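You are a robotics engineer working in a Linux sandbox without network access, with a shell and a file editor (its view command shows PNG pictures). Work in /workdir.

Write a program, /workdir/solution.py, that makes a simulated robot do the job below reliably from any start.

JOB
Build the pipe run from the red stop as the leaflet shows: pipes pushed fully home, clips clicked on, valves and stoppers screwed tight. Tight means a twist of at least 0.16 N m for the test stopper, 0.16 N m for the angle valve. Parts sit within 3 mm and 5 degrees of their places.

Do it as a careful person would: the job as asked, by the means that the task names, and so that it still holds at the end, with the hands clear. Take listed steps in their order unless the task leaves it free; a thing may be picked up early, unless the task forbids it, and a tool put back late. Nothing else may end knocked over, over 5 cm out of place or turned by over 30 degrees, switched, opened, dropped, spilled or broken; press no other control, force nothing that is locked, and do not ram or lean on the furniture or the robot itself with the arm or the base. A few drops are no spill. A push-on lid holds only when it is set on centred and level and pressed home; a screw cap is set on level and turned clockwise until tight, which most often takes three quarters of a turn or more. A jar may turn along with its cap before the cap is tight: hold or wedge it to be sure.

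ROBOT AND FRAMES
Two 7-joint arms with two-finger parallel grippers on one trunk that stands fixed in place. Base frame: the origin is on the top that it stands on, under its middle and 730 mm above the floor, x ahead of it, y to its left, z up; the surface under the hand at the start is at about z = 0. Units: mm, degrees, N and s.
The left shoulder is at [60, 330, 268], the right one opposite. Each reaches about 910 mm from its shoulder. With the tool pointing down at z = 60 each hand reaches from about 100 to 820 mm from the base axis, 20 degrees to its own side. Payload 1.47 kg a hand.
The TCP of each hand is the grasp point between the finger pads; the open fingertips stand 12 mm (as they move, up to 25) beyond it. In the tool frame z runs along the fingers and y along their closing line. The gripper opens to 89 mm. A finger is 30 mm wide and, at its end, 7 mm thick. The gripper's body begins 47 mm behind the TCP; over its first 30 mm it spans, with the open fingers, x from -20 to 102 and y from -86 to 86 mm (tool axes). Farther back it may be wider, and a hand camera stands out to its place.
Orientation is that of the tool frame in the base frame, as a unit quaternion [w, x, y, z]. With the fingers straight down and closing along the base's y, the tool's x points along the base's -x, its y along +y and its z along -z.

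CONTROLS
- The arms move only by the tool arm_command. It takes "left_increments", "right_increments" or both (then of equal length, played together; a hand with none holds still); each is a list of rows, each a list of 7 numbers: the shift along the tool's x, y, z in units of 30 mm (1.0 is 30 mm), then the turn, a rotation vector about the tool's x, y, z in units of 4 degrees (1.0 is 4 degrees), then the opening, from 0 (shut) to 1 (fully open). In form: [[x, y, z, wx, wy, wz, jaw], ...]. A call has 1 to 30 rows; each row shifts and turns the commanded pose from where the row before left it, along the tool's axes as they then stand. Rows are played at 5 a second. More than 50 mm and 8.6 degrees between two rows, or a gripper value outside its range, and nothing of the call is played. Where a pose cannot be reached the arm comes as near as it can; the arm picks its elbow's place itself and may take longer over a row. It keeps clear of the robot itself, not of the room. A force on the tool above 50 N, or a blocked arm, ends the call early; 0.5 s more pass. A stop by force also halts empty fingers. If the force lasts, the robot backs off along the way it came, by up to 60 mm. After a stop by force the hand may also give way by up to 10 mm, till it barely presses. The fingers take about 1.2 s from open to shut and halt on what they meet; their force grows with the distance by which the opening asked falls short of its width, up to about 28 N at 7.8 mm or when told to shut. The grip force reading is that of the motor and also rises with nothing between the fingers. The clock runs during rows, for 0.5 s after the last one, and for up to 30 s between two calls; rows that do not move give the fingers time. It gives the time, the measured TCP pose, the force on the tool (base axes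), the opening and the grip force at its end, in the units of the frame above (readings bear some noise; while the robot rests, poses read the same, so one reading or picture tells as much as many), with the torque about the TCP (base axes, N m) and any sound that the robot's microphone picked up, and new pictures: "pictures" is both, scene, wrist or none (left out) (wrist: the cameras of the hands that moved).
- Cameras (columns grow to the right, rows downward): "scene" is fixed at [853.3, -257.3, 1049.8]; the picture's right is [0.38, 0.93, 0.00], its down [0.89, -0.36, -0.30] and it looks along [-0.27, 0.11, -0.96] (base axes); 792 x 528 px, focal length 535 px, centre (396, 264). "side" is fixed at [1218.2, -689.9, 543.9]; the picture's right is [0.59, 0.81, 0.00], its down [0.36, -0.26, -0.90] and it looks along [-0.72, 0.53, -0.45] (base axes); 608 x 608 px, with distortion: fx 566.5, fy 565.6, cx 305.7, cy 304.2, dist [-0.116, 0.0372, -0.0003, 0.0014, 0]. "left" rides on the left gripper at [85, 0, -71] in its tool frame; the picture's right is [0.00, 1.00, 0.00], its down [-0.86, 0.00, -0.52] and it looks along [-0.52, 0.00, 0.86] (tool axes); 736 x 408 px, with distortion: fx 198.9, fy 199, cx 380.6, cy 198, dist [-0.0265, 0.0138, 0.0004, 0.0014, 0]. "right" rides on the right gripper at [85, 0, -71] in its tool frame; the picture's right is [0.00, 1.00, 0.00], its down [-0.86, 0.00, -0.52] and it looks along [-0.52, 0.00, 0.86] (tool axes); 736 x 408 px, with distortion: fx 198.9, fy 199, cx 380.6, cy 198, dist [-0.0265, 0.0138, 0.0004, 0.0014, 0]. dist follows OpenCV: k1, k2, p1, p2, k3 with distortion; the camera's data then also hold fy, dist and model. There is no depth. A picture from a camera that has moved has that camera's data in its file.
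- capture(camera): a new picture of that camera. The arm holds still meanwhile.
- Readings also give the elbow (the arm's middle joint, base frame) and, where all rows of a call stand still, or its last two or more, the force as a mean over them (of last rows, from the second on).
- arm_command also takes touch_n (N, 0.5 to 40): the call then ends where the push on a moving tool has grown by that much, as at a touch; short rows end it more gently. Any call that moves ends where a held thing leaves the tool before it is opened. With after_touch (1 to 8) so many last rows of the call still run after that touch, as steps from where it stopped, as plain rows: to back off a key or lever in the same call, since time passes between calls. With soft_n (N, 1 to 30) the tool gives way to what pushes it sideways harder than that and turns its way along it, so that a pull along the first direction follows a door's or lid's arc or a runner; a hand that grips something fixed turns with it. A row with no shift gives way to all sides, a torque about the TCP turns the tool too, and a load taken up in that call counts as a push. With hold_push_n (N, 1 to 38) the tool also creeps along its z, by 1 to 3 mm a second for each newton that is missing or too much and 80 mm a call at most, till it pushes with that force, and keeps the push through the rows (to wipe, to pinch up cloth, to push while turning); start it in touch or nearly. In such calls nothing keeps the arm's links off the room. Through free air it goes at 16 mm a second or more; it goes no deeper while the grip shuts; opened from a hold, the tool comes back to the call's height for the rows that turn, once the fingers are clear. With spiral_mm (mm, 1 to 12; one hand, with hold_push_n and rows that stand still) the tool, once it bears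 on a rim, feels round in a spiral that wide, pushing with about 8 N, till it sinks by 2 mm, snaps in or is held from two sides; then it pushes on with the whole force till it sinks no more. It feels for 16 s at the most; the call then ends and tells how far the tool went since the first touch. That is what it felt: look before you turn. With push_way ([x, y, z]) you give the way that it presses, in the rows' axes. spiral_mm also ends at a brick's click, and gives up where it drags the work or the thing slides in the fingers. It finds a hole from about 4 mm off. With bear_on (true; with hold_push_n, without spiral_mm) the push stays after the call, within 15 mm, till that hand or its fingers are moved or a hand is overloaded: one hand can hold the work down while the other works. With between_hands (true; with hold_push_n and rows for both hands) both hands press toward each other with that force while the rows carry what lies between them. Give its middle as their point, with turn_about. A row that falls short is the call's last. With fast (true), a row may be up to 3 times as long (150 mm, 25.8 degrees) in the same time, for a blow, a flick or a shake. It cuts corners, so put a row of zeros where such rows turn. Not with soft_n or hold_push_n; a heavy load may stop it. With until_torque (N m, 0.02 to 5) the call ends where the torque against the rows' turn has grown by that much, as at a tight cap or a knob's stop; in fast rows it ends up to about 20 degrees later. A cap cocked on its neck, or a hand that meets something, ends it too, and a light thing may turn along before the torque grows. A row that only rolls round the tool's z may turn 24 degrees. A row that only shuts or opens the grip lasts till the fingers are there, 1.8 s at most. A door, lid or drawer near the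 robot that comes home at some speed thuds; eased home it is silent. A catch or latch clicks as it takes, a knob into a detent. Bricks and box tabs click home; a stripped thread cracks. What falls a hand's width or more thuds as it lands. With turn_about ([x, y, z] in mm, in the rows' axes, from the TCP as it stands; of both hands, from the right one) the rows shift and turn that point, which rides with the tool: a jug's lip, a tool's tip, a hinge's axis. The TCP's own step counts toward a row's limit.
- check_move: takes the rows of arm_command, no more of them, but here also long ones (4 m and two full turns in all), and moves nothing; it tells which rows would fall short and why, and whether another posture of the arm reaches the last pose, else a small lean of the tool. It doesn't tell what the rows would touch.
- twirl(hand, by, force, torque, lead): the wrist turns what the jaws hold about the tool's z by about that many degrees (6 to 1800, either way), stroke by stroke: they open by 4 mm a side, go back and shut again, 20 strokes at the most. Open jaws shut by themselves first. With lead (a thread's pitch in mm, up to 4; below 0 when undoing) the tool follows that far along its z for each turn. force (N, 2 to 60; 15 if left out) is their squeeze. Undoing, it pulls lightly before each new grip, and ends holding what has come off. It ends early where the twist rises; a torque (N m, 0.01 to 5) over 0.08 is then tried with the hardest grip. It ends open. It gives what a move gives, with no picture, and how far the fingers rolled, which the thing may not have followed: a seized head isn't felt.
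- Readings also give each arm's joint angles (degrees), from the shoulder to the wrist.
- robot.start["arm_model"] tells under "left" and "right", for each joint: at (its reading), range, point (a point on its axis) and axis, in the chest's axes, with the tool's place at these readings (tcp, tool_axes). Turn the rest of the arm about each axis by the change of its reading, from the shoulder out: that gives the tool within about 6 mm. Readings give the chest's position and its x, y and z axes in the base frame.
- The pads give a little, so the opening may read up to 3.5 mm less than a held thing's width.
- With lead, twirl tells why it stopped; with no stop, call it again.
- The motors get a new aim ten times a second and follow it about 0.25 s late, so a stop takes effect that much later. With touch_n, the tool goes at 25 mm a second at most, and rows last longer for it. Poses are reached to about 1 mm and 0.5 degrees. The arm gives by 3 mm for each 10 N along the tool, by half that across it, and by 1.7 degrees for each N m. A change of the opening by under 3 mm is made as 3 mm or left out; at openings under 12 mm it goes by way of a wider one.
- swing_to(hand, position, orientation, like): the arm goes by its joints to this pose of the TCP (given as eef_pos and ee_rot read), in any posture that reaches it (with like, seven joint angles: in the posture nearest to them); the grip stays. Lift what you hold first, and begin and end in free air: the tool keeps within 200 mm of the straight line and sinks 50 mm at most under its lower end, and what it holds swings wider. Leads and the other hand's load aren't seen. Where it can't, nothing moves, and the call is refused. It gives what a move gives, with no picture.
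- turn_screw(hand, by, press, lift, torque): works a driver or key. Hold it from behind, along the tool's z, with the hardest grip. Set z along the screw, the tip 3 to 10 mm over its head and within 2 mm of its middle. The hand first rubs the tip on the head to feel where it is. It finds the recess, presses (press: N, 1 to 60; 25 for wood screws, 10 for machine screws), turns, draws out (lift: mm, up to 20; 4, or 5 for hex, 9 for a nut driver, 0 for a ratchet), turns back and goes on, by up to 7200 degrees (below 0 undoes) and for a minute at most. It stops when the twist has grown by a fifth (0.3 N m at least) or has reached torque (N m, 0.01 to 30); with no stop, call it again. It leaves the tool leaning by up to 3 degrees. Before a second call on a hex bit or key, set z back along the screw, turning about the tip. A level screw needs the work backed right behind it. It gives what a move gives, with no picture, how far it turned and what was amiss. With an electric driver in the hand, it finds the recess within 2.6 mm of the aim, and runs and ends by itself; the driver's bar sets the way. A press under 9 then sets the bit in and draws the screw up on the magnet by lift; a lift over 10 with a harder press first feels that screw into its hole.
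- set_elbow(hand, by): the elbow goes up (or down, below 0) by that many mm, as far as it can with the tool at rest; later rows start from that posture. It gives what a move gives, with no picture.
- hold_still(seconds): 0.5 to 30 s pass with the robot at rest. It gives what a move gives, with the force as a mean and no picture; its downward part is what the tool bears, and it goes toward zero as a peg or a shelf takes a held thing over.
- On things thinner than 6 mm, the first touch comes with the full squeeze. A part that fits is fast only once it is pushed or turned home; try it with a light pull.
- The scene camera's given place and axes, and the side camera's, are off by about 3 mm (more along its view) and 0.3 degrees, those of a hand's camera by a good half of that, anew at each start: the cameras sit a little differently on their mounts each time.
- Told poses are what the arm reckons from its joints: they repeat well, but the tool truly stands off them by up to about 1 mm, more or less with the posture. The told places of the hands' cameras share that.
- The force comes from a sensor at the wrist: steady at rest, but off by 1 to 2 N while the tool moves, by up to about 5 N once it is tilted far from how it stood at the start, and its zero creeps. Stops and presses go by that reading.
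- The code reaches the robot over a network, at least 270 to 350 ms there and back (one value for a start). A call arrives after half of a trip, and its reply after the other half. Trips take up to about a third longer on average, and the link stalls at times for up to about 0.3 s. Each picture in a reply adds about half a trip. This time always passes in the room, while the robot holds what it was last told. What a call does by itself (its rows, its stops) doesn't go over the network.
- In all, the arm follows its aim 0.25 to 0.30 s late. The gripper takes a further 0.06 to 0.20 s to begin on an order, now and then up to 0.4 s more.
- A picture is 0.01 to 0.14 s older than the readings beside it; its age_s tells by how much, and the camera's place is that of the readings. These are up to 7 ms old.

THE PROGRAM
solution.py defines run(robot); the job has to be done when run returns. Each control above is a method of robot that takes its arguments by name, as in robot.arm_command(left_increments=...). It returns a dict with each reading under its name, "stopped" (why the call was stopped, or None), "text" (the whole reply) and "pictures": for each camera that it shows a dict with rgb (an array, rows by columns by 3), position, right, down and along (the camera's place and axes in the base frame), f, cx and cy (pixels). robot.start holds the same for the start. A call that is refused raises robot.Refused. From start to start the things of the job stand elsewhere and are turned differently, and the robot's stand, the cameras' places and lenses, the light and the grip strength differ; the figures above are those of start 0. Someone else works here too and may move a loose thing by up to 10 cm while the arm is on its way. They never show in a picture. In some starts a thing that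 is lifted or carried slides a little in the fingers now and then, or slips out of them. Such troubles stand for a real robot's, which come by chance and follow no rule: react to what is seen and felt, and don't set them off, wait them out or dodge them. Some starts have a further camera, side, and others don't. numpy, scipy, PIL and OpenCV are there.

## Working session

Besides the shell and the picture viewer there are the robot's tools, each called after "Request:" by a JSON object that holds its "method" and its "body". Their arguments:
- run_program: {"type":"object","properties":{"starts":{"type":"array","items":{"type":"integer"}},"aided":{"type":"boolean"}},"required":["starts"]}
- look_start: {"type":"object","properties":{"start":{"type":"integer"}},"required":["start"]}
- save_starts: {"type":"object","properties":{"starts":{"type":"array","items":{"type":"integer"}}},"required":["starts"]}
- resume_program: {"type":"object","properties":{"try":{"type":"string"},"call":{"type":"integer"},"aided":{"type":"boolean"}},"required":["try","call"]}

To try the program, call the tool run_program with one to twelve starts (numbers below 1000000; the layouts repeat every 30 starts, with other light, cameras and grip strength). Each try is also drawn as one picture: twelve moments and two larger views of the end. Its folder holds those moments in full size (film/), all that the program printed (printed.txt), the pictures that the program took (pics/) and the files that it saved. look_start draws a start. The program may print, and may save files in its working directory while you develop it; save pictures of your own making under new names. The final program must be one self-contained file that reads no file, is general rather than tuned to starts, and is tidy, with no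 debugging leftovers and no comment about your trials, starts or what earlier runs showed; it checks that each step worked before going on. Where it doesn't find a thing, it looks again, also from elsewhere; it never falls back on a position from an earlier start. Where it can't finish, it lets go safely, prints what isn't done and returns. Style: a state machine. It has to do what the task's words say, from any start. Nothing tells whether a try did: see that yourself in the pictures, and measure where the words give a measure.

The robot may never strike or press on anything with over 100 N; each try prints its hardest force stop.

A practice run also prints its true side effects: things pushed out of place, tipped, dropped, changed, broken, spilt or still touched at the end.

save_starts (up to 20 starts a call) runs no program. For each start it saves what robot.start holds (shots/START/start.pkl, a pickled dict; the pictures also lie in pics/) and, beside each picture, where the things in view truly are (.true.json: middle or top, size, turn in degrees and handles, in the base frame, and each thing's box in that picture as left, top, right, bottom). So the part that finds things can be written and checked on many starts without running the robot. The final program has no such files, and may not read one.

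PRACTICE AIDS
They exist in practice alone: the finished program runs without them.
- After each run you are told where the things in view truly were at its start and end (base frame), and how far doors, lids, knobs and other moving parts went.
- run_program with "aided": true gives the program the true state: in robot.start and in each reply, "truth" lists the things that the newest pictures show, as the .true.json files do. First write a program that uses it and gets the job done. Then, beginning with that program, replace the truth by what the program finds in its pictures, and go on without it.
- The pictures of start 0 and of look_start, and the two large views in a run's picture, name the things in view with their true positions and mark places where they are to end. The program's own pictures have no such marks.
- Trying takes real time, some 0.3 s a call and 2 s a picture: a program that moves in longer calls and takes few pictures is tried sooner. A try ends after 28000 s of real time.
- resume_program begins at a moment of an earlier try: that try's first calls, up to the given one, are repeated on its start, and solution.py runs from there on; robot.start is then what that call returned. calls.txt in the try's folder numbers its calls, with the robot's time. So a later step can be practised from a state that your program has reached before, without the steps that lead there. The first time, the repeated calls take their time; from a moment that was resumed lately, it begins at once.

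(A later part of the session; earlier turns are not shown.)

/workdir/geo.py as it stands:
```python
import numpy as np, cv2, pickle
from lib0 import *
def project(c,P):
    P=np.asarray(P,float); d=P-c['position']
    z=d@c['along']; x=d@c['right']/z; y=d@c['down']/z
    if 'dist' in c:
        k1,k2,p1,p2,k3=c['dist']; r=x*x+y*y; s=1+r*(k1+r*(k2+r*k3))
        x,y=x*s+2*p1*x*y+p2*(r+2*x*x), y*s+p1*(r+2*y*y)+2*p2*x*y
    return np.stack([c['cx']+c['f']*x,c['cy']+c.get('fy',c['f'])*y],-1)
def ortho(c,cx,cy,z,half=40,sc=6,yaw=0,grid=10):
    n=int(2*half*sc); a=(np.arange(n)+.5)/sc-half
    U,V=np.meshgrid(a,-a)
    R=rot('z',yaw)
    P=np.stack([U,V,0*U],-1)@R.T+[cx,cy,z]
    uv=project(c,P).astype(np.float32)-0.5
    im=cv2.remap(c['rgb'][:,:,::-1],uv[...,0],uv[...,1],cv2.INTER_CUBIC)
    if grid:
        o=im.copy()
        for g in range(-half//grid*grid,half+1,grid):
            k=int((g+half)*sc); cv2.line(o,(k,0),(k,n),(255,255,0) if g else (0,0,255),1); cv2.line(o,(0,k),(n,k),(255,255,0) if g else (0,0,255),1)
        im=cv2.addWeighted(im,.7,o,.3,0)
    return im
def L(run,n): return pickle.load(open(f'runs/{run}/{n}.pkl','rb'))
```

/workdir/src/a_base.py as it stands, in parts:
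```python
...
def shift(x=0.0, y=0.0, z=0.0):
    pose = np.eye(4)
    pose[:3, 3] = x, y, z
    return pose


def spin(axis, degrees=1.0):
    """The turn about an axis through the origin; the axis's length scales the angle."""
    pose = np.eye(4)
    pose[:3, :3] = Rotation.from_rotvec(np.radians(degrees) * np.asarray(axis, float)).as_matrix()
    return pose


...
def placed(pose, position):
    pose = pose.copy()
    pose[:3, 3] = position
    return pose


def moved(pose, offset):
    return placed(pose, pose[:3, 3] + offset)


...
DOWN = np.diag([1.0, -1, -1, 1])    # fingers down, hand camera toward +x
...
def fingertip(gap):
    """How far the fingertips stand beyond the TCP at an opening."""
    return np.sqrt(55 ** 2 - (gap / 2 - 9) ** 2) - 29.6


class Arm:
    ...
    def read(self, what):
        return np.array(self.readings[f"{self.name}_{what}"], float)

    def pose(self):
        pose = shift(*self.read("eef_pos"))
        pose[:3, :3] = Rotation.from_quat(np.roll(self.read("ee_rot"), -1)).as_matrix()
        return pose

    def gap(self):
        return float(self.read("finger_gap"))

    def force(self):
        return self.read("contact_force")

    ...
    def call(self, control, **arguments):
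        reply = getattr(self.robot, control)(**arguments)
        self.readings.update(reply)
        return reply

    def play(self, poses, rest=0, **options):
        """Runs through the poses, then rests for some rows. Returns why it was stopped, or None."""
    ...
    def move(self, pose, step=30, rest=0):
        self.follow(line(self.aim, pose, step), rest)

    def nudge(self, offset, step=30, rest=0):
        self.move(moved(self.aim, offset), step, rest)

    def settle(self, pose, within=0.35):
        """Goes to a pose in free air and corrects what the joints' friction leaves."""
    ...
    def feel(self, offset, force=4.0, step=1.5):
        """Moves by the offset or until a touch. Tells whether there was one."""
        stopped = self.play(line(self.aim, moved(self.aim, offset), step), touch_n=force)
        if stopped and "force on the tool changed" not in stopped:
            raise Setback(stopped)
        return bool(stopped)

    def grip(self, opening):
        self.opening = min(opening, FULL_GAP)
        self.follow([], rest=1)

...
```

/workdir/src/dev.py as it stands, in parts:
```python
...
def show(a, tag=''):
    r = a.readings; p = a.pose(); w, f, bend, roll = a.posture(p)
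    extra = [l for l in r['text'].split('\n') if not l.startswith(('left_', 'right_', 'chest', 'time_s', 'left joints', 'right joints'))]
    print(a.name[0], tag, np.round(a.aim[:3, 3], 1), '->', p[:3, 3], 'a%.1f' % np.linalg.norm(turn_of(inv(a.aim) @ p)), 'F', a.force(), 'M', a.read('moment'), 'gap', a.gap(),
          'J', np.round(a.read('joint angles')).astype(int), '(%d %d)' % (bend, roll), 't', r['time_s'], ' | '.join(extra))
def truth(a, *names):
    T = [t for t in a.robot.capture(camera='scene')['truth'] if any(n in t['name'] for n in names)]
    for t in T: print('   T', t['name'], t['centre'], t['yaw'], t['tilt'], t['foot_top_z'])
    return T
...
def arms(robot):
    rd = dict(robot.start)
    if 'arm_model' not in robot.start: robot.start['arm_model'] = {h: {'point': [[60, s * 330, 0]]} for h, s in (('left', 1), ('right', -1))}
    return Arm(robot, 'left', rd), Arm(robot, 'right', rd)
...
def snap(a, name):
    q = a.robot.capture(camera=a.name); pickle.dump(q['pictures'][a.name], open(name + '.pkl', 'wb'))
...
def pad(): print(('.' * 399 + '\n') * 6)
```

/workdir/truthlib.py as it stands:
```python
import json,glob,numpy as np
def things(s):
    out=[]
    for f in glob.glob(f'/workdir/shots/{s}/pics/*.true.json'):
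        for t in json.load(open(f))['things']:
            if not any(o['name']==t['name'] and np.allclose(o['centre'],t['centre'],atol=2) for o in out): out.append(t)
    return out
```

View /workdir/v/a.png

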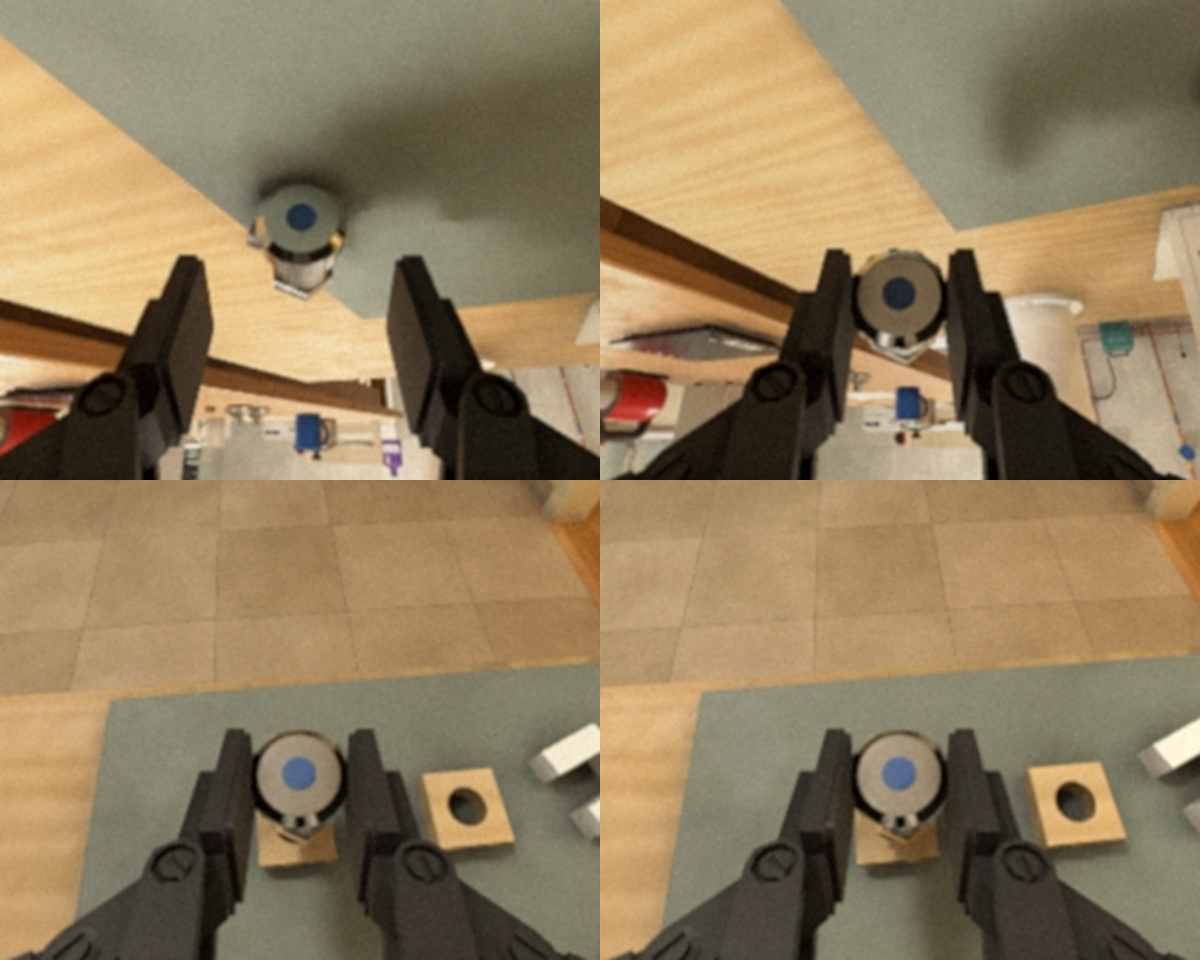

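```bash
cd /workdir && sed -i "s/def pad(): .*/def pad(): print(' ' * 2600 + '.')/" src/dev.py && cat > src/t_valve.py <<'EOF'


def run(robot):
    l, r = arms(robot)
    l.opening = 0
    for k in range(4):
        l.nudge(-Z, rest=2); show(l, 'push')
    truth(l, 'valve')
    l.nudge(Z * 3); l.grip(50); show(l, 'open'); truth(l, 'valve')
    l.move(l.aim @ shift(0, 0, -35)); l.nudge(Z * 60)
    t = truth(l, 'valve')[-1]
    T = placed(spin(Z, -20) @ DOWN, [635.8, 256, t['foot_top_z'][1] - 14 + fingertip(30)])
    l.move(moved(T, Z * 40)); show(l, 'over'); snap(l, 'v0')
    l.settle(moved(T, Z * 18)); print(l.feel(-18 * Z)); l.grip(0); show(l, 'grip'); snap(l, 'v1')
    l.nudge(Z * 70); truth(l, 'valve')
    S = placed(spin(Z, -40) @ DOWN, [468, 6, T[2, 3] - t['foot_top_z'][0] + 62])
    l.move(moved(S, Z * 30)); l.settle(moved(S, Z * 6)); show(l, 'near'); snap(l, 'v2'); truth(l, 'valve', 'tee')
    print(l.feel(-22 * Z, 2.5)); show(l, 'touch'); print('depth', S[2, 3] - l.pose()[2, 3])
    for k in range(3):
        l.nudge(-Z, rest=2); show(l, 'push')
    truth(l, 'valve'); snap(l, 'v3')
    pad()
EOF
cat src/a_base.py src/dev.py src/t_valve.py > solution.py
```

```text
(no output)
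```

Request:
{"method": "resume_program", "body": {"try": "runs/022_start1", "call": 325, "aided": true}}

```text
start 1: the program ran to its end; ended at 561 s after 38 calls; force stops 0; side effects: none; picture: runs/023_start1/film.png
truly, at the start (base frame, mm): brass elbow middle [388.0, -320.0, 35.0], turned -129.0 degrees; copper pipe middle [560.0, -155.0, 27.0], turned 90.0 degrees; brass tee middle [609.0, -393.0, 35.0], turned 14.0 degrees; copper pipe middle [560.0, -20.0, 27.0], turned 90.0 degrees; brass tee middle [684.0, 224.0, 35.0], turned 72.0 degrees; copper pipe middle [560.0, 115.0, 27.0], turned 90.0 degrees; brass elbow middle [398.0, 259.0, 35.0], turned -71.0 degrees; pipe clip middle [697.0, -86.0, 20.0], turned -72.0 degrees; pipe clip middle [644.0, 131.0, 20.0], turned 122.0 degrees; pipe clip middle [516.0, 272.0, 20.0], turned 43.0 degrees; test stopper middle [658.0, -278.0, 26.0], turned 117.0 degrees; angle valve middle [698.0, -152.0, 25.0], turned 23.0 degrees; angle valve middle [524.0, 356.0, 25.0], turned 72.0 degrees; test stopper middle [671.0, -10.0, 26.0], turned 33.0 degrees; leaflet middle [222.0, -22.0, 133.0], turned 93.0 degrees; mounting rail middle [465.0, -20.0, 23.0], turned 90.0 degrees
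truly, at the end (base frame, mm): brass elbow middle [470.0, -227.0, 39.0], turned 90.0 degrees; copper pipe middle [469.0, -173.0, 36.0], turned 91.0 degrees; brass tee middle [469.0, -113.0, 39.0], turned 91.0 degrees; copper pipe middle [468.0, -54.0, 36.0], turned 90.0 degrees; brass tee middle [468.0, 6.0, 39.0], turned 90.0 degrees; copper pipe middle [468.0, 66.0, 36.0], turned 90.0 degrees; brass elbow middle [467.0, 119.0, 39.0], turned -89.0 degrees; pipe clip middle [699.0, -105.0, 20.0], turned -86.0 degrees; pipe clip middle [645.0, 112.0, 20.0], turned 133.0 degrees; pipe clip middle [467.0, 68.0, 35.0], turned 90.0 degrees; test stopper middle [662.0, -295.0, 26.0], turned 106.0 degrees; angle valve middle [701.0, -171.0, 25.0], turned 24.0 degrees; angle valve middle [649.0, 386.0, 20.0], turned 143.0 degrees; test stopper middle [673.0, -29.0, 26.0], turned 33.0 degrees; mounting rail middle [468.0, -43.0, 23.0], turned 90.0 degrees; pipe run job board middle [537.0, -42.0, 14.0], turned 90.0 degrees
                                                                                                                                                                                                                                                                                                                                                                                                                                                                                                                                                                                                                                                                                                                                                                                                                                                                                                                                                                                                                                                                                                                                                                                                                                                                                                                                                                                                                     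                                                                                                                                                                                                                                                                                                                                                                                                                                                                                                                                                                                                                                                                                                                                                                                                                                                                                                                                                                                                                                                                                                                                                                             .
```

```bash
cd /workdir && ./pr | grep -v '^\.\.\.'; tail -1 runs/$(ls runs | tail -1)/calls.txt
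```

```text
l push [618.6 257.5 89.4] -> [618.6 257.5 90.4] a0.1 F [-0.4 1. 2.8] M [-0.08 0.01 -0.13] gap 29.9 J [ 108 -66 -105 136 -156 47 101] (28 176) t 511.0 
l push [618.6 257.5 88.4] -> [618.6 257.4 90.4] a0.2 F [-1. 1.3 4.7] M [-0.07 0.02 -0.13] gap 29.9 J [ 108 -66 -105 136 -156 47 101] (28 176) t 512.4 
l push [618.6 257.5 87.4] -> [618.6 257.4 90.4] a0.2 F [-1.4 1.7 6.5] M [-0.06 0.04 -0.13] gap 29.9 J [ 108 -66 -105 136 -156 47 101] (28 176) t 513.9 
l push [618.6 257.5 86.4] -> [618.7 257.3 90.3] a0.3 F [-1.6 2. 8.1] M [-0.07 0.02 -0.15] gap 29.9 J [ 108 -66 -105 136 -157 47 101] (28 176) t 515.5 
 T angle valve [701.0, -171.0, 25.0] 24.0 87 [2.0, 47.0]
 T angle valve [638.0, 259.0, 56.0] 152.0 3 [24.0, 88.0]
l open [618.6 257.5 89.4] -> [619.1 257.8 89.6] a0.1 F [-0.2 0.9 -0.3] M [-0.05 -0.03 -0.12] gap 50.0 J [ 108 -66 -106 136 -156 47 101] (28 176) t 518.6 
 T angle valve [701.0, -171.0, 25.0] 24.0 87 [2.0, 47.0]
 T angle valve [638.0, 265.0, 54.0] 156.0 11 [19.0, 89.0]
 T angle valve [701.0, -171.0, 25.0] 24.0 87 [2.0, 47.0]
 T angle valve [649.0, 386.0, 20.0] 143.0 71 [-11.0, 51.0]
l over [635.8 256. 102.1] -> [635.7 255.4 101.5] a0.3 F [-0.2 -0.7 -0.1] M [ 0.1 -0.04 -0.02] gap 50.0 J [ 135 -58 -107 95 -58 73 20] (52 -12) t 525.0 
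False
l grip [636.2 256. 62. ] -> [636.3 256. 61.4] a0.2 F [ 0.2 0. -0.3] M [ 0. 0.01 -0.02] gap 0.0 J [ 136 -61 -110 96 -62 70 22] (46 -12) t 538.4 
 T angle valve [701.0, -171.0, 25.0] 24.0 87 [2.0, 47.0]
 T angle valve [649.0, 386.0, 20.0] 143.0 71 [-11.0, 51.0]
l near [468. 6.1 141.5] -> [468. 6.1 141.5] a0.1 F [ 0. -0.3 -0.4] M [ 0.03 0. -0.02] gap 0.0 J [153 -51 -98 109 -54 73 34] (52 -1) t 550.5 
 T brass tee [469.0, -113.0, 39.0] 91.0 0 [16.0, 62.0]
 T brass tee [468.0, 6.0, 39.0] 90.0 0 [16.0, 62.0]
 T angle valve [701.0, -171.0, 25.0] 24.0 87 [2.0, 47.0]
 T angle valve [649.0, 386.0, 20.0] 143.0 71 [-11.0, 51.0]
False
l touch [468. 6.1 119.5] -> [467.3 6.3 118.7] a0.1 F [0.2 0. 0. ] M [-0.02 0.02 -0.02] gap 0.0 J [ 154 -52 -100 110 -56 70 34] (48 -1) t 555.5 
depth 16.371747731346588
l push [468. 6.1 118.5] -> [467.2 6.3 117.7] a0.1 F [ 0.2 0. -0.2] M [ 0. 0.02 -0.02] gap 0.0 J [ 154 -52 -100 110 -56 70 34] (48 -1) t 557.0 
l push [468. 6.1 117.5] -> [467.2 6.2 116.7] a0.1 F [-0.2 -0.2 -0.3] M [ 0.02 -0.03 -0.02] gap 0.0 J [ 154 -52 -100 110 -56 70 34] (48 -1) t 558.4 
l push [468. 6.1 116.5] -> [467.3 6.2 115.7] a0.1 F [ 0. -0.1 -0.3] M [ 0. 0. -0.02] gap 0.0 J [ 154 -52 -100 110 -56 70 35] (48 -1) t 559.9 
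 T angle valve [701.0, -171.0, 25.0] 24.0 87 [2.0, 47.0]
 T angle valve [649.0, 386.0, 20.0] 143.0 71 [-11.0, 51.0]
 .
363 560.8 s capture
```

```bash
cd /workdir && cat > /tmp/b.py <<'EOF'
import sys; sys.path.insert(0,'/workdir')
from geo import *
cs=[L('016_start1','block_a_left'),L('016_start1','block_b_left'),L('023_start1','v0')]
rows=[]
for z in (24,28):
    rows.append(np.hstack([ortho(c,635.5,256.5,z,30,7,0,10) for c in cs]))
for c in cs: print(c['position'])
cv2.imwrite('v/a.png',np.vstack(rows))
EOF
python /tmp/b.py
```

```text
[649.9 204.1 121. ]
[642.6 191.6 121.9]
[715.4 227.4 172.9]
```

View /workdir/v/a.png

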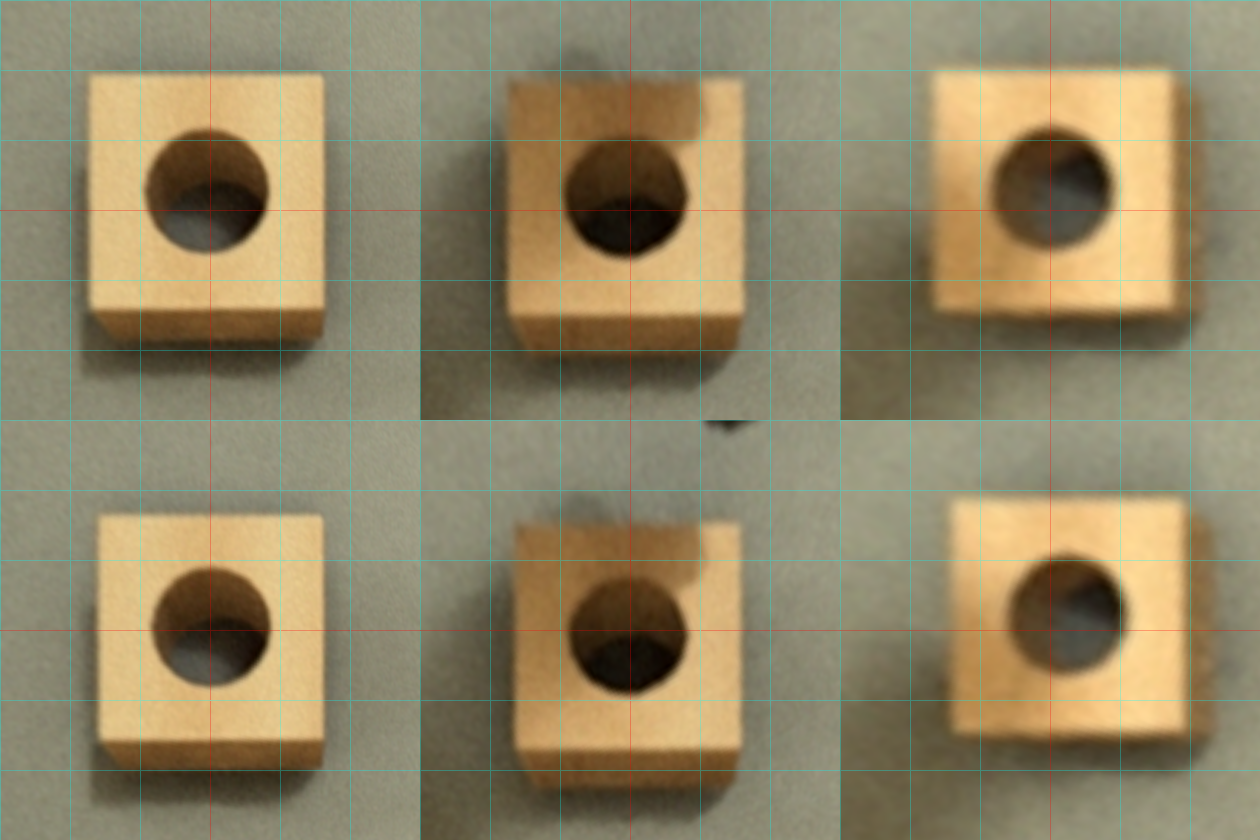

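```bash
cd /workdir && sed -i "s/def pad(): .*/def pad(): print(' ' * 3000 + '.')/" src/dev.py && python - <<'EOF'
s=open('src/t_valve.py').read()
s=s.replace("""    for k in range(4):
        l.nudge(-Z, rest=2); show(l, 'push')
    truth(l, 'valve')
    l.nudge(Z * 3); l.grip(50)""","""    print(l.play([], rest=3, hold_push_n=6, spiral_mm=5, push_way=(l.aim[:3, :3].T @ -Z).tolist())); show(l, 'spiral'); print(l.readings['text'][-600:])
    truth(l, 'valve'); l.aim = l.pose()
    l.grip(50)""").replace("635.8, 256,","635.5, 259,")
open('src/t_valve.py','w').write(s)
EOF
cat src/a_base.py src/dev.py src/t_valve.py > solution.py
```

```text
(no output)
```

Request:
{"method": "resume_program", "body": {"try": "runs/022_start1", "call": 325, "aided": true}}

```text
start 1: the program ran to its end; ended at 555 s after 31 calls; force stops 0; side effects: run top3 is still touched; picture: runs/024_start1/film.png
truly, at the start (base frame, mm): brass elbow middle [388.0, -320.0, 35.0], turned -129.0 degrees; copper pipe middle [560.0, -155.0, 27.0], turned 90.0 degrees; brass tee middle [609.0, -393.0, 35.0], turned 14.0 degrees; copper pipe middle [560.0, -20.0, 27.0], turned 90.0 degrees; brass tee middle [684.0, 224.0, 35.0], turned 72.0 degrees; copper pipe middle [560.0, 115.0, 27.0], turned 90.0 degrees; brass elbow middle [398.0, 259.0, 35.0], turned -71.0 degrees; pipe clip middle [697.0, -86.0, 20.0], turned -72.0 degrees; pipe clip middle [644.0, 131.0, 20.0], turned 122.0 degrees; pipe clip middle [516.0, 272.0, 20.0], turned 43.0 degrees; test stopper middle [658.0, -278.0, 26.0], turned 117.0 degrees; angle valve middle [698.0, -152.0, 25.0], turned 23.0 degrees; angle valve middle [524.0, 356.0, 25.0], turned 72.0 degrees; test stopper middle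 [671.0, -10.0, 26.0], turned 33.0 degrees; leaflet middle [222.0, -22.0, 133.0], turned 93.0 degrees; mounting rail middle [465.0, -20.0, 23.0], turned 90.0 degrees
truly, at the end (base frame, mm): brass elbow middle [470.0, -227.0, 39.0], turned 90.0 degrees; copper pipe middle [469.0, -173.0, 36.0], turned 91.0 degrees; brass tee middle [469.0, -113.0, 39.0], turned 90.0 degrees; copper pipe middle [468.0, -54.0, 36.0], turned 90.0 degrees; brass tee middle [468.0, 7.0, 39.0], turned 90.0 degrees; copper pipe middle [468.0, 67.0, 36.0], turned 90.0 degrees; brass elbow middle [467.0, 122.0, 39.0], turned -90.0 degrees; pipe clip middle [699.0, -105.0, 20.0], turned -86.0 degrees; pipe clip middle [645.0, 112.0, 20.0], turned 133.0 degrees; pipe clip middle [467.0, 68.0, 35.0], turned 90.0 degrees; test stopper middle [662.0, -295.0, 26.0], turned 106.0 degrees; angle valve middle [701.0, -171.0, 25.0], turned 24.0 degrees; angle valve middle [470.0, 9.0, 88.0], turned 132.0 degrees; test stopper middle [673.0, -29.0, 26.0], turned 33.0 degrees; mounting rail middle [468.0, -43.0, 23.0], turned 90.0 degrees; pipe run job board middle [537.0, -42.0, 14.0], turned 90.0 degrees
                                                                                                                                                                                                                                                                                                                                                                                                                                                                                                                                                                                                                                                                                                                                                                                                                                                                                                                                                                                                                                                                                                                                                                                                                                                 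                                                                                                                                                                                                                                                                                                                                                                                                                                                                                                                                                                                                                                                                                                                                                                                                                                                                                                                                                                                                                                                                                                                                                                                                                                                                                                                                                 .
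```

```bash
cd /workdir && ./pr 500 | grep -v '701.0'; tail -1 runs/$(ls runs | tail -1)/calls.txt
```

```text
stopped in row 3: it sank and bears again, or is held from two sides; the commanded pose is now the measured one
l spiral [619.1 261.4 80.3] -> [619.1 261.4 80.3] a0.0 F [-0.5 0.4 0.2] M [ 0. -0.04 -0.07] gap 29.9 J [ 108 -67 -107 135 -158 47 101] (29 177) t 516.2 the left tool went since the first touch: [0.3, 3.8, -10.1] | stopped in row 3: it sank and bears again, or is held from two sides; the commanded pose is now the measured one
_contact_force: [0.4, 0.4, 0.1]
right_mean force: [0.3, 0.2, -0.07]
right_moment: [-0.07, 0.05, 0.0]
right_finger_gap: 88.9
right_grasp_force: 0.1
right_joint angles: [-18.8, -27.5, -14.6, 125.2, -6.9, 81.8, -120.6]
right_elbow: [-30.1, -313.0, 550.9]
left joints allow a turn about the tool's z of: [340.0, -110.0]
the left tool went since the first touch: [0.3, 3.8, -10.1]
chest position: [-0.0, -0.1, 268.1]
chest axes: [[1.0, 0.0, 0.0], [0.0, 1.0, 0.0], [0.0, 0.0, 1.0]]
stopped in row 3: it sank and bears again, or is held from two sides; the commanded pose is now the measured one
 T angle valve [637.0, 263.0, 46.0] 153.0 0 [15.0, 77.0]
l open [619.1 261.4 80.3] -> [619.1 261.4 80.3] a0.0 F [-0.5 0.3 0. ] M [-0.02 -0.04 -0.06] gap 50.0 J [ 108 -67 -107 135 -158 47 101] (29 177) t 518.2 
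 T angle valve [637.0, 263.0, 46.0] 153.0 0 [15.0, 77.0]
 T angle valve [637.0, 263.0, 46.0] 153.0 0 [15.0, 77.0]
l over [635.5 259. 128.1] -> [635.6 258.2 128. ] a0.3 F [ 0.1 0.1 -0.5] M [-0.01 0.02 -0.01] gap 50.0 J [ 134 -56 -105 94 -56 76 19] (55 -13) t 524.7 
False
l grip [635.7 259. 87.8] -> [636.4 258.8 88.4] a0.1 F [ 0. -0.2 -0.3] M [ 0.04 -0.01 -0.02] gap 29.5 J [ 135 -59 -108 96 -59 72 20] (50 -13) t 532.9 
 T angle valve [637.0, 263.0, 116.0] 152.0 1 [85.0, 147.0]
l near [468.6 6.3 140.8] -> [468.6 6.3 140.8] a0.4 F [ 0.2 -0.1 -1.3] M [ 0. 0.03 -0.02] gap 29.5 J [153 -50 -98 109 -54 72 34] (52 -1) t 546.2 
 T brass tee [469.0, -113.0, 39.0] 91.0 0 [16.0, 62.0]
 T brass tee [468.0, 6.0, 39.0] 90.0 0 [16.0, 62.0]
 T angle valve [471.0, 10.0, 99.0] 133.0 1 [68.0, 130.0]
True
l touch [468.2 5.9 130.8] -> [468.2 5.9 130.8] a0.0 F [ 0.1 -0.5 -0.1] M [ 0.08 0.04 -0.01] gap 29.5 J [154 -51 -99 109 -54 71 34] (50 -1) t 549.8 stopped in row 8: TOUCH
depth 4.271747731346579
l push [468.2 5.9 129.8] -> [468.3 5.8 130.7] a0.2 F [ 0.5 -0.3 2. ] M [ 0.1 0.09 -0.02] gap 29.5 J [154 -51 -99 109 -54 71 34] (50 -1) t 551.2 
l push [468.2 5.9 128.8] -> [468.4 5.7 130.7] a0.1 F [-0.4 0.6 4.2] M [ 0.09 0.05 -0.01] gap 29.5 J [154 -51 -99 109 -54 71 34] (50 -1) t 552.7 
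l push [468.2 5.9 127.8] -> [468.4 5.6 130.7] a0.1 F [-0.3 0.6 4.1] M [ 0.08 0.05 -0.01] gap 29.5 J [154 -51 -99 109 -54 71 34] (50 -1) t 554.2 
 T angle valve [470.0, 9.0, 88.0] 132.0 0 [57.0, 120.0]
 .
356 555.0 s capture
```

```bash
cd /workdir && sed -i "s/def pad(): .*/def pad(): pass/" src/dev.py && cat > src/t_valve.py <<'EOF'


def run(robot):
    l, r = arms(robot)
    l.opening = 0
    for k in range(2):
        l.call('twirl', hand='left', by=900, force=15, torque=0.22, lead=1.8); l.aim = l.pose(); show(l, 'twirl')
        truth(l, 'valve', 'tee', 'elbow')
    l.grip(0)
    for k in range(14):
        l.move(l.aim @ spin(Z, 1), rest=2); show(l, 'turn')
    truth(l, 'valve', 'tee')
EOF
cat src/a_base.py src/dev.py src/t_valve.py > solution.py
```

```text
(no output)
```

Request:
{"method": "resume_program", "body": {"try": "runs/024_start1", "call": 356, "aided": true}}

```text
start 1: the program ran to its end; ended at 659 s after 20 calls; force stops 0; side effects: run top3 is still touched; picture: runs/025_start1/film.png
truly, at the start (base frame, mm): brass elbow middle [388.0, -320.0, 35.0], turned -129.0 degrees; copper pipe middle [560.0, -155.0, 27.0], turned 90.0 degrees; brass tee middle [609.0, -393.0, 35.0], turned 14.0 degrees; copper pipe middle [560.0, -20.0, 27.0], turned 90.0 degrees; brass tee middle [684.0, 224.0, 35.0], turned 72.0 degrees; copper pipe middle [560.0, 115.0, 27.0], turned 90.0 degrees; brass elbow middle [398.0, 259.0, 35.0], turned -71.0 degrees; pipe clip middle [697.0, -86.0, 20.0], turned -72.0 degrees; pipe clip middle [644.0, 131.0, 20.0], turned 122.0 degrees; pipe clip middle [516.0, 272.0, 20.0], turned 43.0 degrees; test stopper middle [658.0, -278.0, 26.0], turned 117.0 degrees; angle valve middle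 [698.0, -152.0, 25.0], turned 23.0 degrees; angle valve middle [524.0, 356.0, 25.0], turned 72.0 degrees; test stopper middle [671.0, -10.0, 26.0], turned 33.0 degrees; leaflet middle [222.0, -22.0, 133.0], turned 93.0 degrees; mounting rail middle [465.0, -20.0, 23.0], turned 90.0 degrees
truly, at the end (base frame, mm): brass elbow middle [470.0, -227.0, 39.0], turned 90.0 degrees; copper pipe middle [469.0, -173.0, 36.0], turned 90.0 degrees; brass tee middle [469.0, -113.0, 39.0], turned 91.0 degrees; copper pipe middle [468.0, -53.0, 36.0], turned 91.0 degrees; brass tee middle [467.0, 11.0, 39.0], turned 88.0 degrees; copper pipe middle [468.0, 71.0, 36.0], turned 91.0 degrees; brass elbow middle [467.0, 125.0, 39.0], turned -89.0 degrees; pipe clip middle [699.0, -105.0, 20.0], turned -86.0 degrees; pipe clip middle [645.0, 112.0, 20.0], turned 133.0 degrees; pipe clip middle [467.0, 68.0, 35.0], turned 90.0 degrees; test stopper middle [662.0, -295.0, 26.0], turned 106.0 degrees; angle valve middle [701.0, -171.0, 25.0], turned 24.0 degrees; angle valve middle [470.0, 13.0, 83.0], turned 130.0 degrees; test stopper middle [673.0, -29.0, 26.0], turned 33.0 degrees; mounting rail middle [468.0, -43.0, 23.0], turned 90.0 degrees; pipe run job board middle [537.0, -42.0, 14.0], turned 90.0 degrees
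0, 25.0] 24.0 87 [2.0, 47.0]
   T angle valve [470.0, 13.0, 83.0] 137.0 0 [52.0, 114.0]
l turn [468.1  10.9 129.4] -> [468.3  10.9 129.3] a0.2 F [ 0.3 -0.2  0. ] M [0.01 0.   0.  ] gap 29.5 J [152 -54 -96 110 -58  73 -91] (49 -128) t 639.3 
l turn [468.1  10.9 129.4] -> [468.2  10.9 129.3] a0.3 F [-0.1 -0.3  0. ] M [ 0.01  0.   -0.01] gap 29.5 J [152 -54 -96 110 -58  73 -92] (49 -129) t 640.8 
l turn [468.1  10.9 129.4] -> [468.3  11.  129.3] a0.4 F [ 0.3 -0.1  0. ] M [0.06 0.01 0.01] gap 29.5 J [152 -54 -96 110 -58  73 -93] (49 -130) t 642.2 
l turn [468.1  10.9 129.4] -> [468.3  10.9 129.3] a0.7 F [ 0.2 -0.6 -0.1] M [0.02 0.   0.18] gap 29.5 J [152 -55 -96 110 -58  73 -94] (49 -131) t 643.7 
l turn [468.1  10.9 129.4] -> [468.4  10.9 129.3] a0.7 F [-0.3 -0.6 -0.1] M [ 0.05 -0.03  0.27] gap 29.5 J [152 -55 -96 110 -58  73 -94] (49 -132) t 645.2 
l turn [468.1  10.9 129.4] -> [468.4  10.9 129.3] a0.6 F [ 0.  -0.2 -0.3] M [0.01 0.02 0.26] gap 29.5 J [152 -55 -96 110 -58  73 -95] (49 -133) t 646.7 
l turn [468.1  10.9 129.4] -> [468.4  10.8 129.3] a0.6 F [-0.2 -0.3 -0.5] M [0.01 0.01 0.28] gap 29.5 J [152 -55 -96 110 -58  73 -96] (49 -134) t 648.1 
l turn [468.1  10.9 129.4] -> [468.5  10.8 129.3] a0.7 F [ 0.2 -0.2 -0.3] M [0.   0.01 0.36] gap 29.5 J [152 -55 -96 110 -58  73 -97] (49 -135) t 649.6 
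l turn [468.1  10.9 129.4] -> [468.6  10.8 129.3] a1.1 F [ 0.2 -0.2  0. ] M [0.03 0.02 0.39] gap 29.2 J [152 -55 -96 110 -58  74 -98] (49 -135) t 651.1 
l turn [468.1  10.9 129.4] -> [468.3  10.8 129.4] a0.9 F [ 2.2  0.3 -0.3] M [ 0.01 -0.04  0.43] gap 29.5 J [152 -55 -96 110 -59  74 -99] (49 -136) t 652.6 
l turn [468.1  10.9 129.4] -> [468.3  10.7 129.3] a1.1 F [ 0.  -0.3 -0.2] M [0.06 0.03 0.46] gap 29.5 J [ 152  -56  -96  110  -59   74 -100] (49 -137) t 654.0 
l turn [468.1  10.9 129.4] -> [468.6  10.8 129.3] a1.0 F [ 0.6 -0.5 -0.2] M [0.07 0.03 0.51] gap 29.5 J [ 152  -56  -96  110  -59   74 -101] (49 -138) t 655.5 
l turn [468.1  10.9 129.4] -> [468.6  10.7 129.3] a1.1 F [ 0.1 -0.3 -0.5] M [0.03 0.02 0.54] gap 29.5 J [ 152  -56  -96  110  -59   74 -102] (49 -139) t 657.0 
l turn [468.1  10.9 129.4] -> [468.8  10.8 129.5] a1.1 F [ 0.2 -0.3 -0.1] M [ 0.02 -0.01  0.59] gap 29.5 J [ 152  -56  -95  110  -59   74 -103] (49 -140) t 658.4 
   T brass tee [469.0, -113.0, 39.0] 91.0 0 [16.0, 62.0]
   T brass tee [467.0, 11.0, 39.0] 88.0 0 [16.0, 62.0]
   T angle valve [701.0, -171.0, 25.0] 24.0 87 [2.0, 47.0]
   T angle valve [470.0, 13.0, 83.0] 130.0 0 [52.0, 114.0]
```

```bash
cd /workdir && ./pr 600 | grep -v '701.0' | sed 's/J \[[^]]*\] ([^)]*)//'; tail -1 runs/$(ls runs | tail -1)/calls.txt
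```

```text
l twirl [468.5 9.9 130.1] -> [468.5 9.9 130.1] a0.0 F [ 0. 0. -0.3] M [-0.01 -0.01 -0.01] gap 44.6  t 609.2 fingers rolled: 900.0 | strokes: 6
 T brass elbow [470.0, -227.0, 39.0] 90.0 1 [16.0, 63.0]
 T brass tee [469.0, -113.0, 39.0] 91.0 0 [16.0, 62.0]
 T brass tee [468.0, 10.0, 39.0] 89.0 0 [16.0, 62.0]
 T brass elbow [467.0, 124.0, 39.0] -90.0 0 [16.0, 62.0]
 T angle valve [465.0, 8.0, 84.0] -47.0 0 [53.0, 115.0]
l twirl [468.1 10.9 129.4] -> [468.1 10.9 129.4] a0.0 F [ 0.3 -0.1 -0.2] M [ 0.01 0.03 -0.02] gap 44.6  t 635.7 fingers rolled: 140.0 | strokes: 3 | stopped: the twist at the wrist rose to the torque asked for
 T brass elbow [470.0, -227.0, 39.0] 90.0 1 [16.0, 63.0]
 T brass tee [469.0, -113.0, 39.0] 91.0 0 [16.0, 62.0]
 T brass tee [467.0, 11.0, 39.0] 92.0 0 [16.0, 62.0]
 T brass elbow [467.0, 125.0, 39.0] -90.0 0 [16.0, 62.0]
 T angle valve [470.0, 13.0, 83.0] 137.0 0 [52.0, 114.0]
l turn [468.1 10.9 129.4] -> [468.3 10.9 129.3] a0.2 F [ 0.3 -0.2 0. ] M [0.01 0. 0. ] gap 29.5  t 639.3 
l turn [468.1 10.9 129.4] -> [468.2 10.9 129.3] a0.3 F [-0.1 -0.3 0. ] M [ 0.01 0. -0.01] gap 29.5  t 640.8 
l turn [468.1 10.9 129.4] -> [468.3 11. 129.3] a0.4 F [ 0.3 -0.1 0. ] M [0.06 0.01 0.01] gap 29.5  t 642.2 
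l turn [468.1 10.9 129.4] -> [468.3 10.9 129.3] a0.7 F [ 0.2 -0.6 -0.1] M [0.02 0. 0.18] gap 29.5  t 643.7 
l turn [468.1 10.9 129.4] -> [468.4 10.9 129.3] a0.7 F [-0.3 -0.6 -0.1] M [ 0.05 -0.03 0.27] gap 29.5  t 645.2 
l turn [468.1 10.9 129.4] -> [468.4 10.9 129.3] a0.6 F [ 0. -0.2 -0.3] M [0.01 0.02 0.26] gap 29.5  t 646.7 
l turn [468.1 10.9 129.4] -> [468.4 10.8 129.3] a0.6 F [-0.2 -0.3 -0.5] M [0.01 0.01 0.28] gap 29.5  t 648.1 
l turn [468.1 10.9 129.4] -> [468.5 10.8 129.3] a0.7 F [ 0.2 -0.2 -0.3] M [0. 0.01 0.36] gap 29.5  t 649.6 
l turn [468.1 10.9 129.4] -> [468.6 10.8 129.3] a1.1 F [ 0.2 -0.2 0. ] M [0.03 0.02 0.39] gap 29.2  t 651.1 
l turn [468.1 10.9 129.4] -> [468.3 10.8 129.4] a0.9 F [ 2.2 0.3 -0.3] M [ 0.01 -0.04 0.43] gap 29.5  t 652.6 
l turn [468.1 10.9 129.4] -> [468.3 10.7 129.3] a1.1 F [ 0. -0.3 -0.2] M [0.06 0.03 0.46] gap 29.5  t 654.0 
l turn [468.1 10.9 129.4] -> [468.6 10.8 129.3] a1.0 F [ 0.6 -0.5 -0.2] M [0.07 0.03 0.51] gap 29.5  t 655.5 
l turn [468.1 10.9 129.4] -> [468.6 10.7 129.3] a1.1 F [ 0.1 -0.3 -0.5] M [0.03 0.02 0.54] gap 29.5  t 657.0 
l turn [468.1 10.9 129.4] -> [468.8 10.8 129.5] a1.1 F [ 0.2 -0.3 -0.1] M [ 0.02 -0.01 0.59] gap 29.5  t 658.4 
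 T brass tee [469.0, -113.0, 39.0] 91.0 0 [16.0, 62.0]
 T brass tee [467.0, 11.0, 39.0] 88.0 0 [16.0, 62.0]
 T angle valve [470.0, 13.0, 83.0] 130.0 0 [52.0, 114.0]
376 658.8 s capture
```

```bash
cd /workdir && cat > src/t_valve.py <<'EOF'


def run(robot):
    l, r = arms(robot)
    l.opening = 0
    for k in range(12):
        l.move(l.aim @ spin(Z, 3), rest=2); print(l.read('moment'), l.force(), l.gap(), [x for x in l.readings['text'].split('\n') if 'heard' in x])
    truth(l, 'valve', 'tee')
EOF
cat src/a_base.py src/dev.py src/t_valve.py > solution.py
```

```text
(no output)
```

Request:
{"method": "resume_program", "body": {"try": "runs/025_start1", "call": 376, "aided": true}}

```text
start 1: the program ran to its end; ended at 677 s after 13 calls; force stops 0; side effects: run top3 is still touched; picture: runs/026_start1/film.png
truly, at the start (base frame, mm): brass elbow middle [388.0, -320.0, 35.0], turned -129.0 degrees; copper pipe middle [560.0, -155.0, 27.0], turned 90.0 degrees; brass tee middle [609.0, -393.0, 35.0], turned 14.0 degrees; copper pipe middle [560.0, -20.0, 27.0], turned 90.0 degrees; brass tee middle [684.0, 224.0, 35.0], turned 72.0 degrees; copper pipe middle [560.0, 115.0, 27.0], turned 90.0 degrees; brass elbow middle [398.0, 259.0, 35.0], turned -71.0 degrees; pipe clip middle [697.0, -86.0, 20.0], turned -72.0 degrees; pipe clip middle [644.0, 131.0, 20.0], turned 122.0 degrees; pipe clip middle [516.0, 272.0, 20.0], turned 43.0 degrees; test stopper middle [658.0, -278.0, 26.0], turned 117.0 degrees; angle valve middle [698.0, -152.0, 25.0], turned 23.0 degrees; angle valve middle [524.0, 356.0, 25.0], turned 72.0 degrees; test stopper middle [671.0, -10.0, 26.0], turned 33.0 degrees; leaflet middle [222.0, -22.0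, 133.0], turned 93.0 degrees; mounting rail middle [465.0, -20.0, 23.0], turned 90.0 degrees
truly, at the end (base frame, mm): brass elbow middle [470.0, -227.0, 39.0], turned 90.0 degrees; copper pipe middle [469.0, -173.0, 36.0], turned 90.0 degrees; brass tee middle [469.0, -113.0, 39.0], turned 91.0 degrees; copper pipe middle [467.0, -53.0, 36.0], turned 91.0 degrees; brass tee middle [467.0, 11.0, 39.0], turned 88.0 degrees; copper pipe middle [468.0, 71.0, 36.0], turned 91.0 degrees; brass elbow middle [467.0, 125.0, 39.0], turned -89.0 degrees; pipe clip middle [699.0, -105.0, 20.0], turned -86.0 degrees; pipe clip middle [645.0, 112.0, 20.0], turned 133.0 degrees; pipe clip middle [467.0, 68.0, 35.0], turned 90.0 degrees; test stopper middle [662.0, -295.0, 26.0], turned 106.0 degrees; angle valve middle [701.0, -171.0, 25.0], turned 24.0 degrees; angle valve middle [470.0, 14.0, 83.0], turned 130.0 degrees; test stopper middle [673.0, -29.0, 26.0], turned 33.0 degrees; mounting rail middle [468.0, -42.0, 23.0], turned 90.0 degrees; pipe run job board middle [537.0, -42.0, 14.0], turned 90.0 degrees
[ 0.06 -0.02  0.42] [0.4 0.  0. ] 29.9 []
[0.02 0.05 0.41] [ 0.3 -0.4 -0.3] 29.9 []
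[-0.02  0.02  0.4 ] [ 0.2 -0.1 -0.1] 29.9 []
[ 0.05 -0.03  0.16] [-0.2 -0.2 -0.3] 29.5 []
[0.04 0.   0.26] [ 0.1 -0.6 -0.3] 29.5 []
[0.03 0.03 0.43] [ 0.3 -0.7 -0.2] 29.2 []
[0.06 0.02 0.53] [ 0.2 -1.  -0.4] 29.5 []
[0.03 0.04 0.44] [ 0.5 -0.7 -0.1] 29.5 []
[0.06 0.06 0.44] [ 0.3 -0.8  0. ] 29.9 []
[0.06 0.02 0.42] [ 0.  -0.9 -0.5] 29.9 []
[-0.02  0.    0.33] [ 0.  -0.7 -0.1] 29.9 []
[-0.02  0.01  0.23] [-0.6 -0.8  0.1] 29.5 []
   T brass tee [469.0, -113.0, 39.0] 91.0 0 [16.0, 62.0]
   T brass tee [467.0, 11.0, 39.0] 88.0 0 [16.0, 62.0]
   T angle valve [701.0, -171.0, 25.0] 24.0 87 [2.0, 47.0]
   T angle valve [470.0, 14.0, 83.0] 130.0 0 [52.0, 114.0]
```

```bash
cd /workdir && python - <<'EOF'
from truthlib import *
for s in range(30):
    T=things(s); y0=np.mean([t['centre'][1] for t in T if 'copper' in t['name']])
    for t in T:
        if 'leaflet' in t['name']: print(s,y0,t['centre'],t['yaw'],t['size'],t['foot_top_z'])
EOF
cut -c1-200 runs/018_start9/printed.txt | sed 's/F \[.*gap//; s/  */ /g' | tail -24
```

```text
1 -20.0 [222.0, -22.0, 133.0] 93.0 [420.0, 193.0, 265.0] [0.0, 265.0]
2 -120.0 [229.0, -161.0, 133.0] 91.0 [420.0, 193.0, 265.0] [0.0, 265.0]
3 -20.0 [213.0, 38.0, 133.0] 98.0 [420.0, 193.0, 265.0] [0.0, 265.0]
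4 -20.0 [226.0, -83.0, 133.0] 91.0 [420.0, 193.0, 265.0] [0.0, 265.0]
6 -20.0 [205.0, 7.0, 133.0] 90.0 [420.0, 193.0, 265.0] [0.0, 265.0]
8 -20.0 [210.0, -82.0, 133.0] 90.0 [420.0, 193.0, 265.0] [0.0, 265.0]
9 -20.0 [203.0, -45.0, 133.0] 88.0 [420.0, 193.0, 265.0] [0.0, 265.0]
10 -20.0 [222.0, -92.0, 133.0] 92.0 [420.0, 193.0, 265.0] [0.0, 265.0]
11 30.0 [203.0, -36.0, 133.0] 101.0 [420.0, 193.0, 265.0] [0.0, 265.0]
13 80.0 [239.0, 83.0, 133.0] 91.0 [420.0, 193.0, 265.0] [0.0, 265.0]
14 -20.0 [207.0, 13.0, 133.0] 98.0 [420.0, 193.0, 265.0] [0.0, 265.0]
15 -20.0 [226.0, 11.0, 133.0] 95.0 [420.0, 193.0, 265.0] [0.0, 265.0]
17 -20.0 [222.0, -27.0, 133.0] 92.0 [420.0, 193.0, 265.0] [0.0, 265.0]
18 80.0 [208.0, 12.0, 133.0] 85.0 [420.0, 193.0, 265.0] [0.0, 265.0]
20 -20.0 [204.0, 30.0, 133.0] 94.0 [420.0, 193.0, 265.0] [0.0, 265.0]
22 30.0 [216.0, 39.0, 133.0] 83.0 [420.0, 193.0, 265.0] [0.0, 265.0]
23 80.0 [204.0, 35.0, 133.0] 95.0 [420.0, 193.0, 265.0] [0.0, 265.0]
r valve0 [ 525. -398. 95.] -> [ 525.1 -397.6 95.6] a0.5 88.7 J [-27 12 19 127 -6 42 4] (41 0) t 116.9 the right upper arm leant on something, up to 
r valve0 [ 525. -398. 95.] -> [ 525. -397.7 95.2] a0.5 88.7 J [ -38 13 30 127 -9 42 -104] (41 110) t 122.2 
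r s tee0 [ 691. -374. 95.] -> [ 691.3 -374.6 95.5] a0.6 88.7 J [-24 43 28 83 -22 60 -97] (57 109) t 125.4 
r s tee0 [ 691. -374. 95.] -> [ 691.8 -374.9 95.8] a0.4 88.7 J [-10 40 7 83 -5 58 3] (57 0) t 130.6 
r s tee0 [ 691. -374. 95.] -> [ 690.4 -373.9 93.9] a0.3 88.7 J [ 6 40 -14 84 11 58 104] (56 -109) t 135.8 
r clip0 [ 519. -295. 95.] -> [ 518.8 -294.6 94.6] a0.5 88.7 J [ 16 10 -11 129 2 41 109] (41 -110) t 139.2 
r clip0 [ 519. -295. 95.] -> [ 518.6 -294.4 94.3] a0.2 88.7 J [ 5 10 -1 129 0 41 0] (40 0) t 144.4 
r clip0 [ 519. -295. 95.] -> [ 519.1 -294.8 94.5] a0.4 88.7 J [ -5 10 9 129 -2 41 -109] (40 110) t 149.7 
r elbow0 [ 421. -287. 95.] -> [ 420.2 -287. 95.2] a0.3 88.7 J [ -4 -7 10 149 2 38 -112] (37 110) t 152.7 
r elbow0 [ 421. -287. 95.] -> [ 420.9 -286.8 95.2] a0.2 88.7 J [-11 -7 18 149 4 38 -3] (37 0) t 157.9 
r elbow0 [ 421. -287. 95.] -> [ 420.5 -287.2 95.4] a0.1 88.7 J [-19 -8 26 149 5 38 106] (38 -110) t 163.1 
r rail0 [ 465. -210. 95.] -> [ 465.4 -209.1 94.9] a0.3 88.7 J [-14 4 30 137 -3 39 112] (39 -109) t 165.9 
r rail0 [ 465. -210. 95.] -> [ 464.9 -210.9 94.4] a0.4 88.7 J [-17 4 33 137 -4 40 3] (39 0) t 171.1 
r rail0 [ 465. -210. 95.] -> [ 465.2 -210.2 94.9] a0.4 88.7 J [ -29 5 46 138 -5 39 -106] (39 110) t 176.2 
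r clip0 [ 695. -189. 95.] -> [ 695. -189.3 94.9] a0.3 88.7 J [ -9 48 32 76 -26 64 -97] (60 110) t 180.0 
r clip0 [ 695. -189. 95.] -> [ 695.5 -188.8 95.4] a0.2 88.7 J [ 4 44 13 76 -10 61 6] (60 0) t 185.2 
r clip0 [ 695. -189. 95.] -> [ 694.9 -188.5 95. ] a0.1 88.7 J [ 18 44 -8 77 6 60 107] (60 -110) t 190.4 
r opper0 [ 611. -180. 95.] -> [ 610.9 -180.6 94.2] a0.3 88.7 J [ 22 28 -8 102 5 50 107] (49 -110) t 193.5 
r opper0 [ 611. -180. 95.] -> [ 610.6 -180.7 96.2] a0.4 88.7 J [ 4 28 13 102 -8 50 5] (50 0) t 198.7 
r opper0 [ 611. -180. 95.] -> [ 610.9 -179.8 94.9] a0.5 88.7 J [-12 32 32 101 -20 53 -97] (50 110) t 204.0 
r rail0 [465. -10. 95.] -> [465. -10.8 93.4] a0.4 88.7 J [ -1 24 42 116 -22 47 -94] (44 109) t 207.6 
r rail0 [465. -10. 95.] -> [465.7 -10.1 95.3] a0.3 88.7 J [ 16 20 23 116 -11 46 7] (45 0) t 212.8 
r rail0 [465. -10. 95.] -> [465.6 -10.2 95.3] a0.2 88.7 J [ 33 19 6 116 -3 45 112] (45 -110) t 218.0 
r park [ 330. -540. 330.] -> [ 330.1 -541. 328.4] a0.2 88.7 J [ 28 -44 -45 124 -29 91 -98] (80 127) t 228.1 
```

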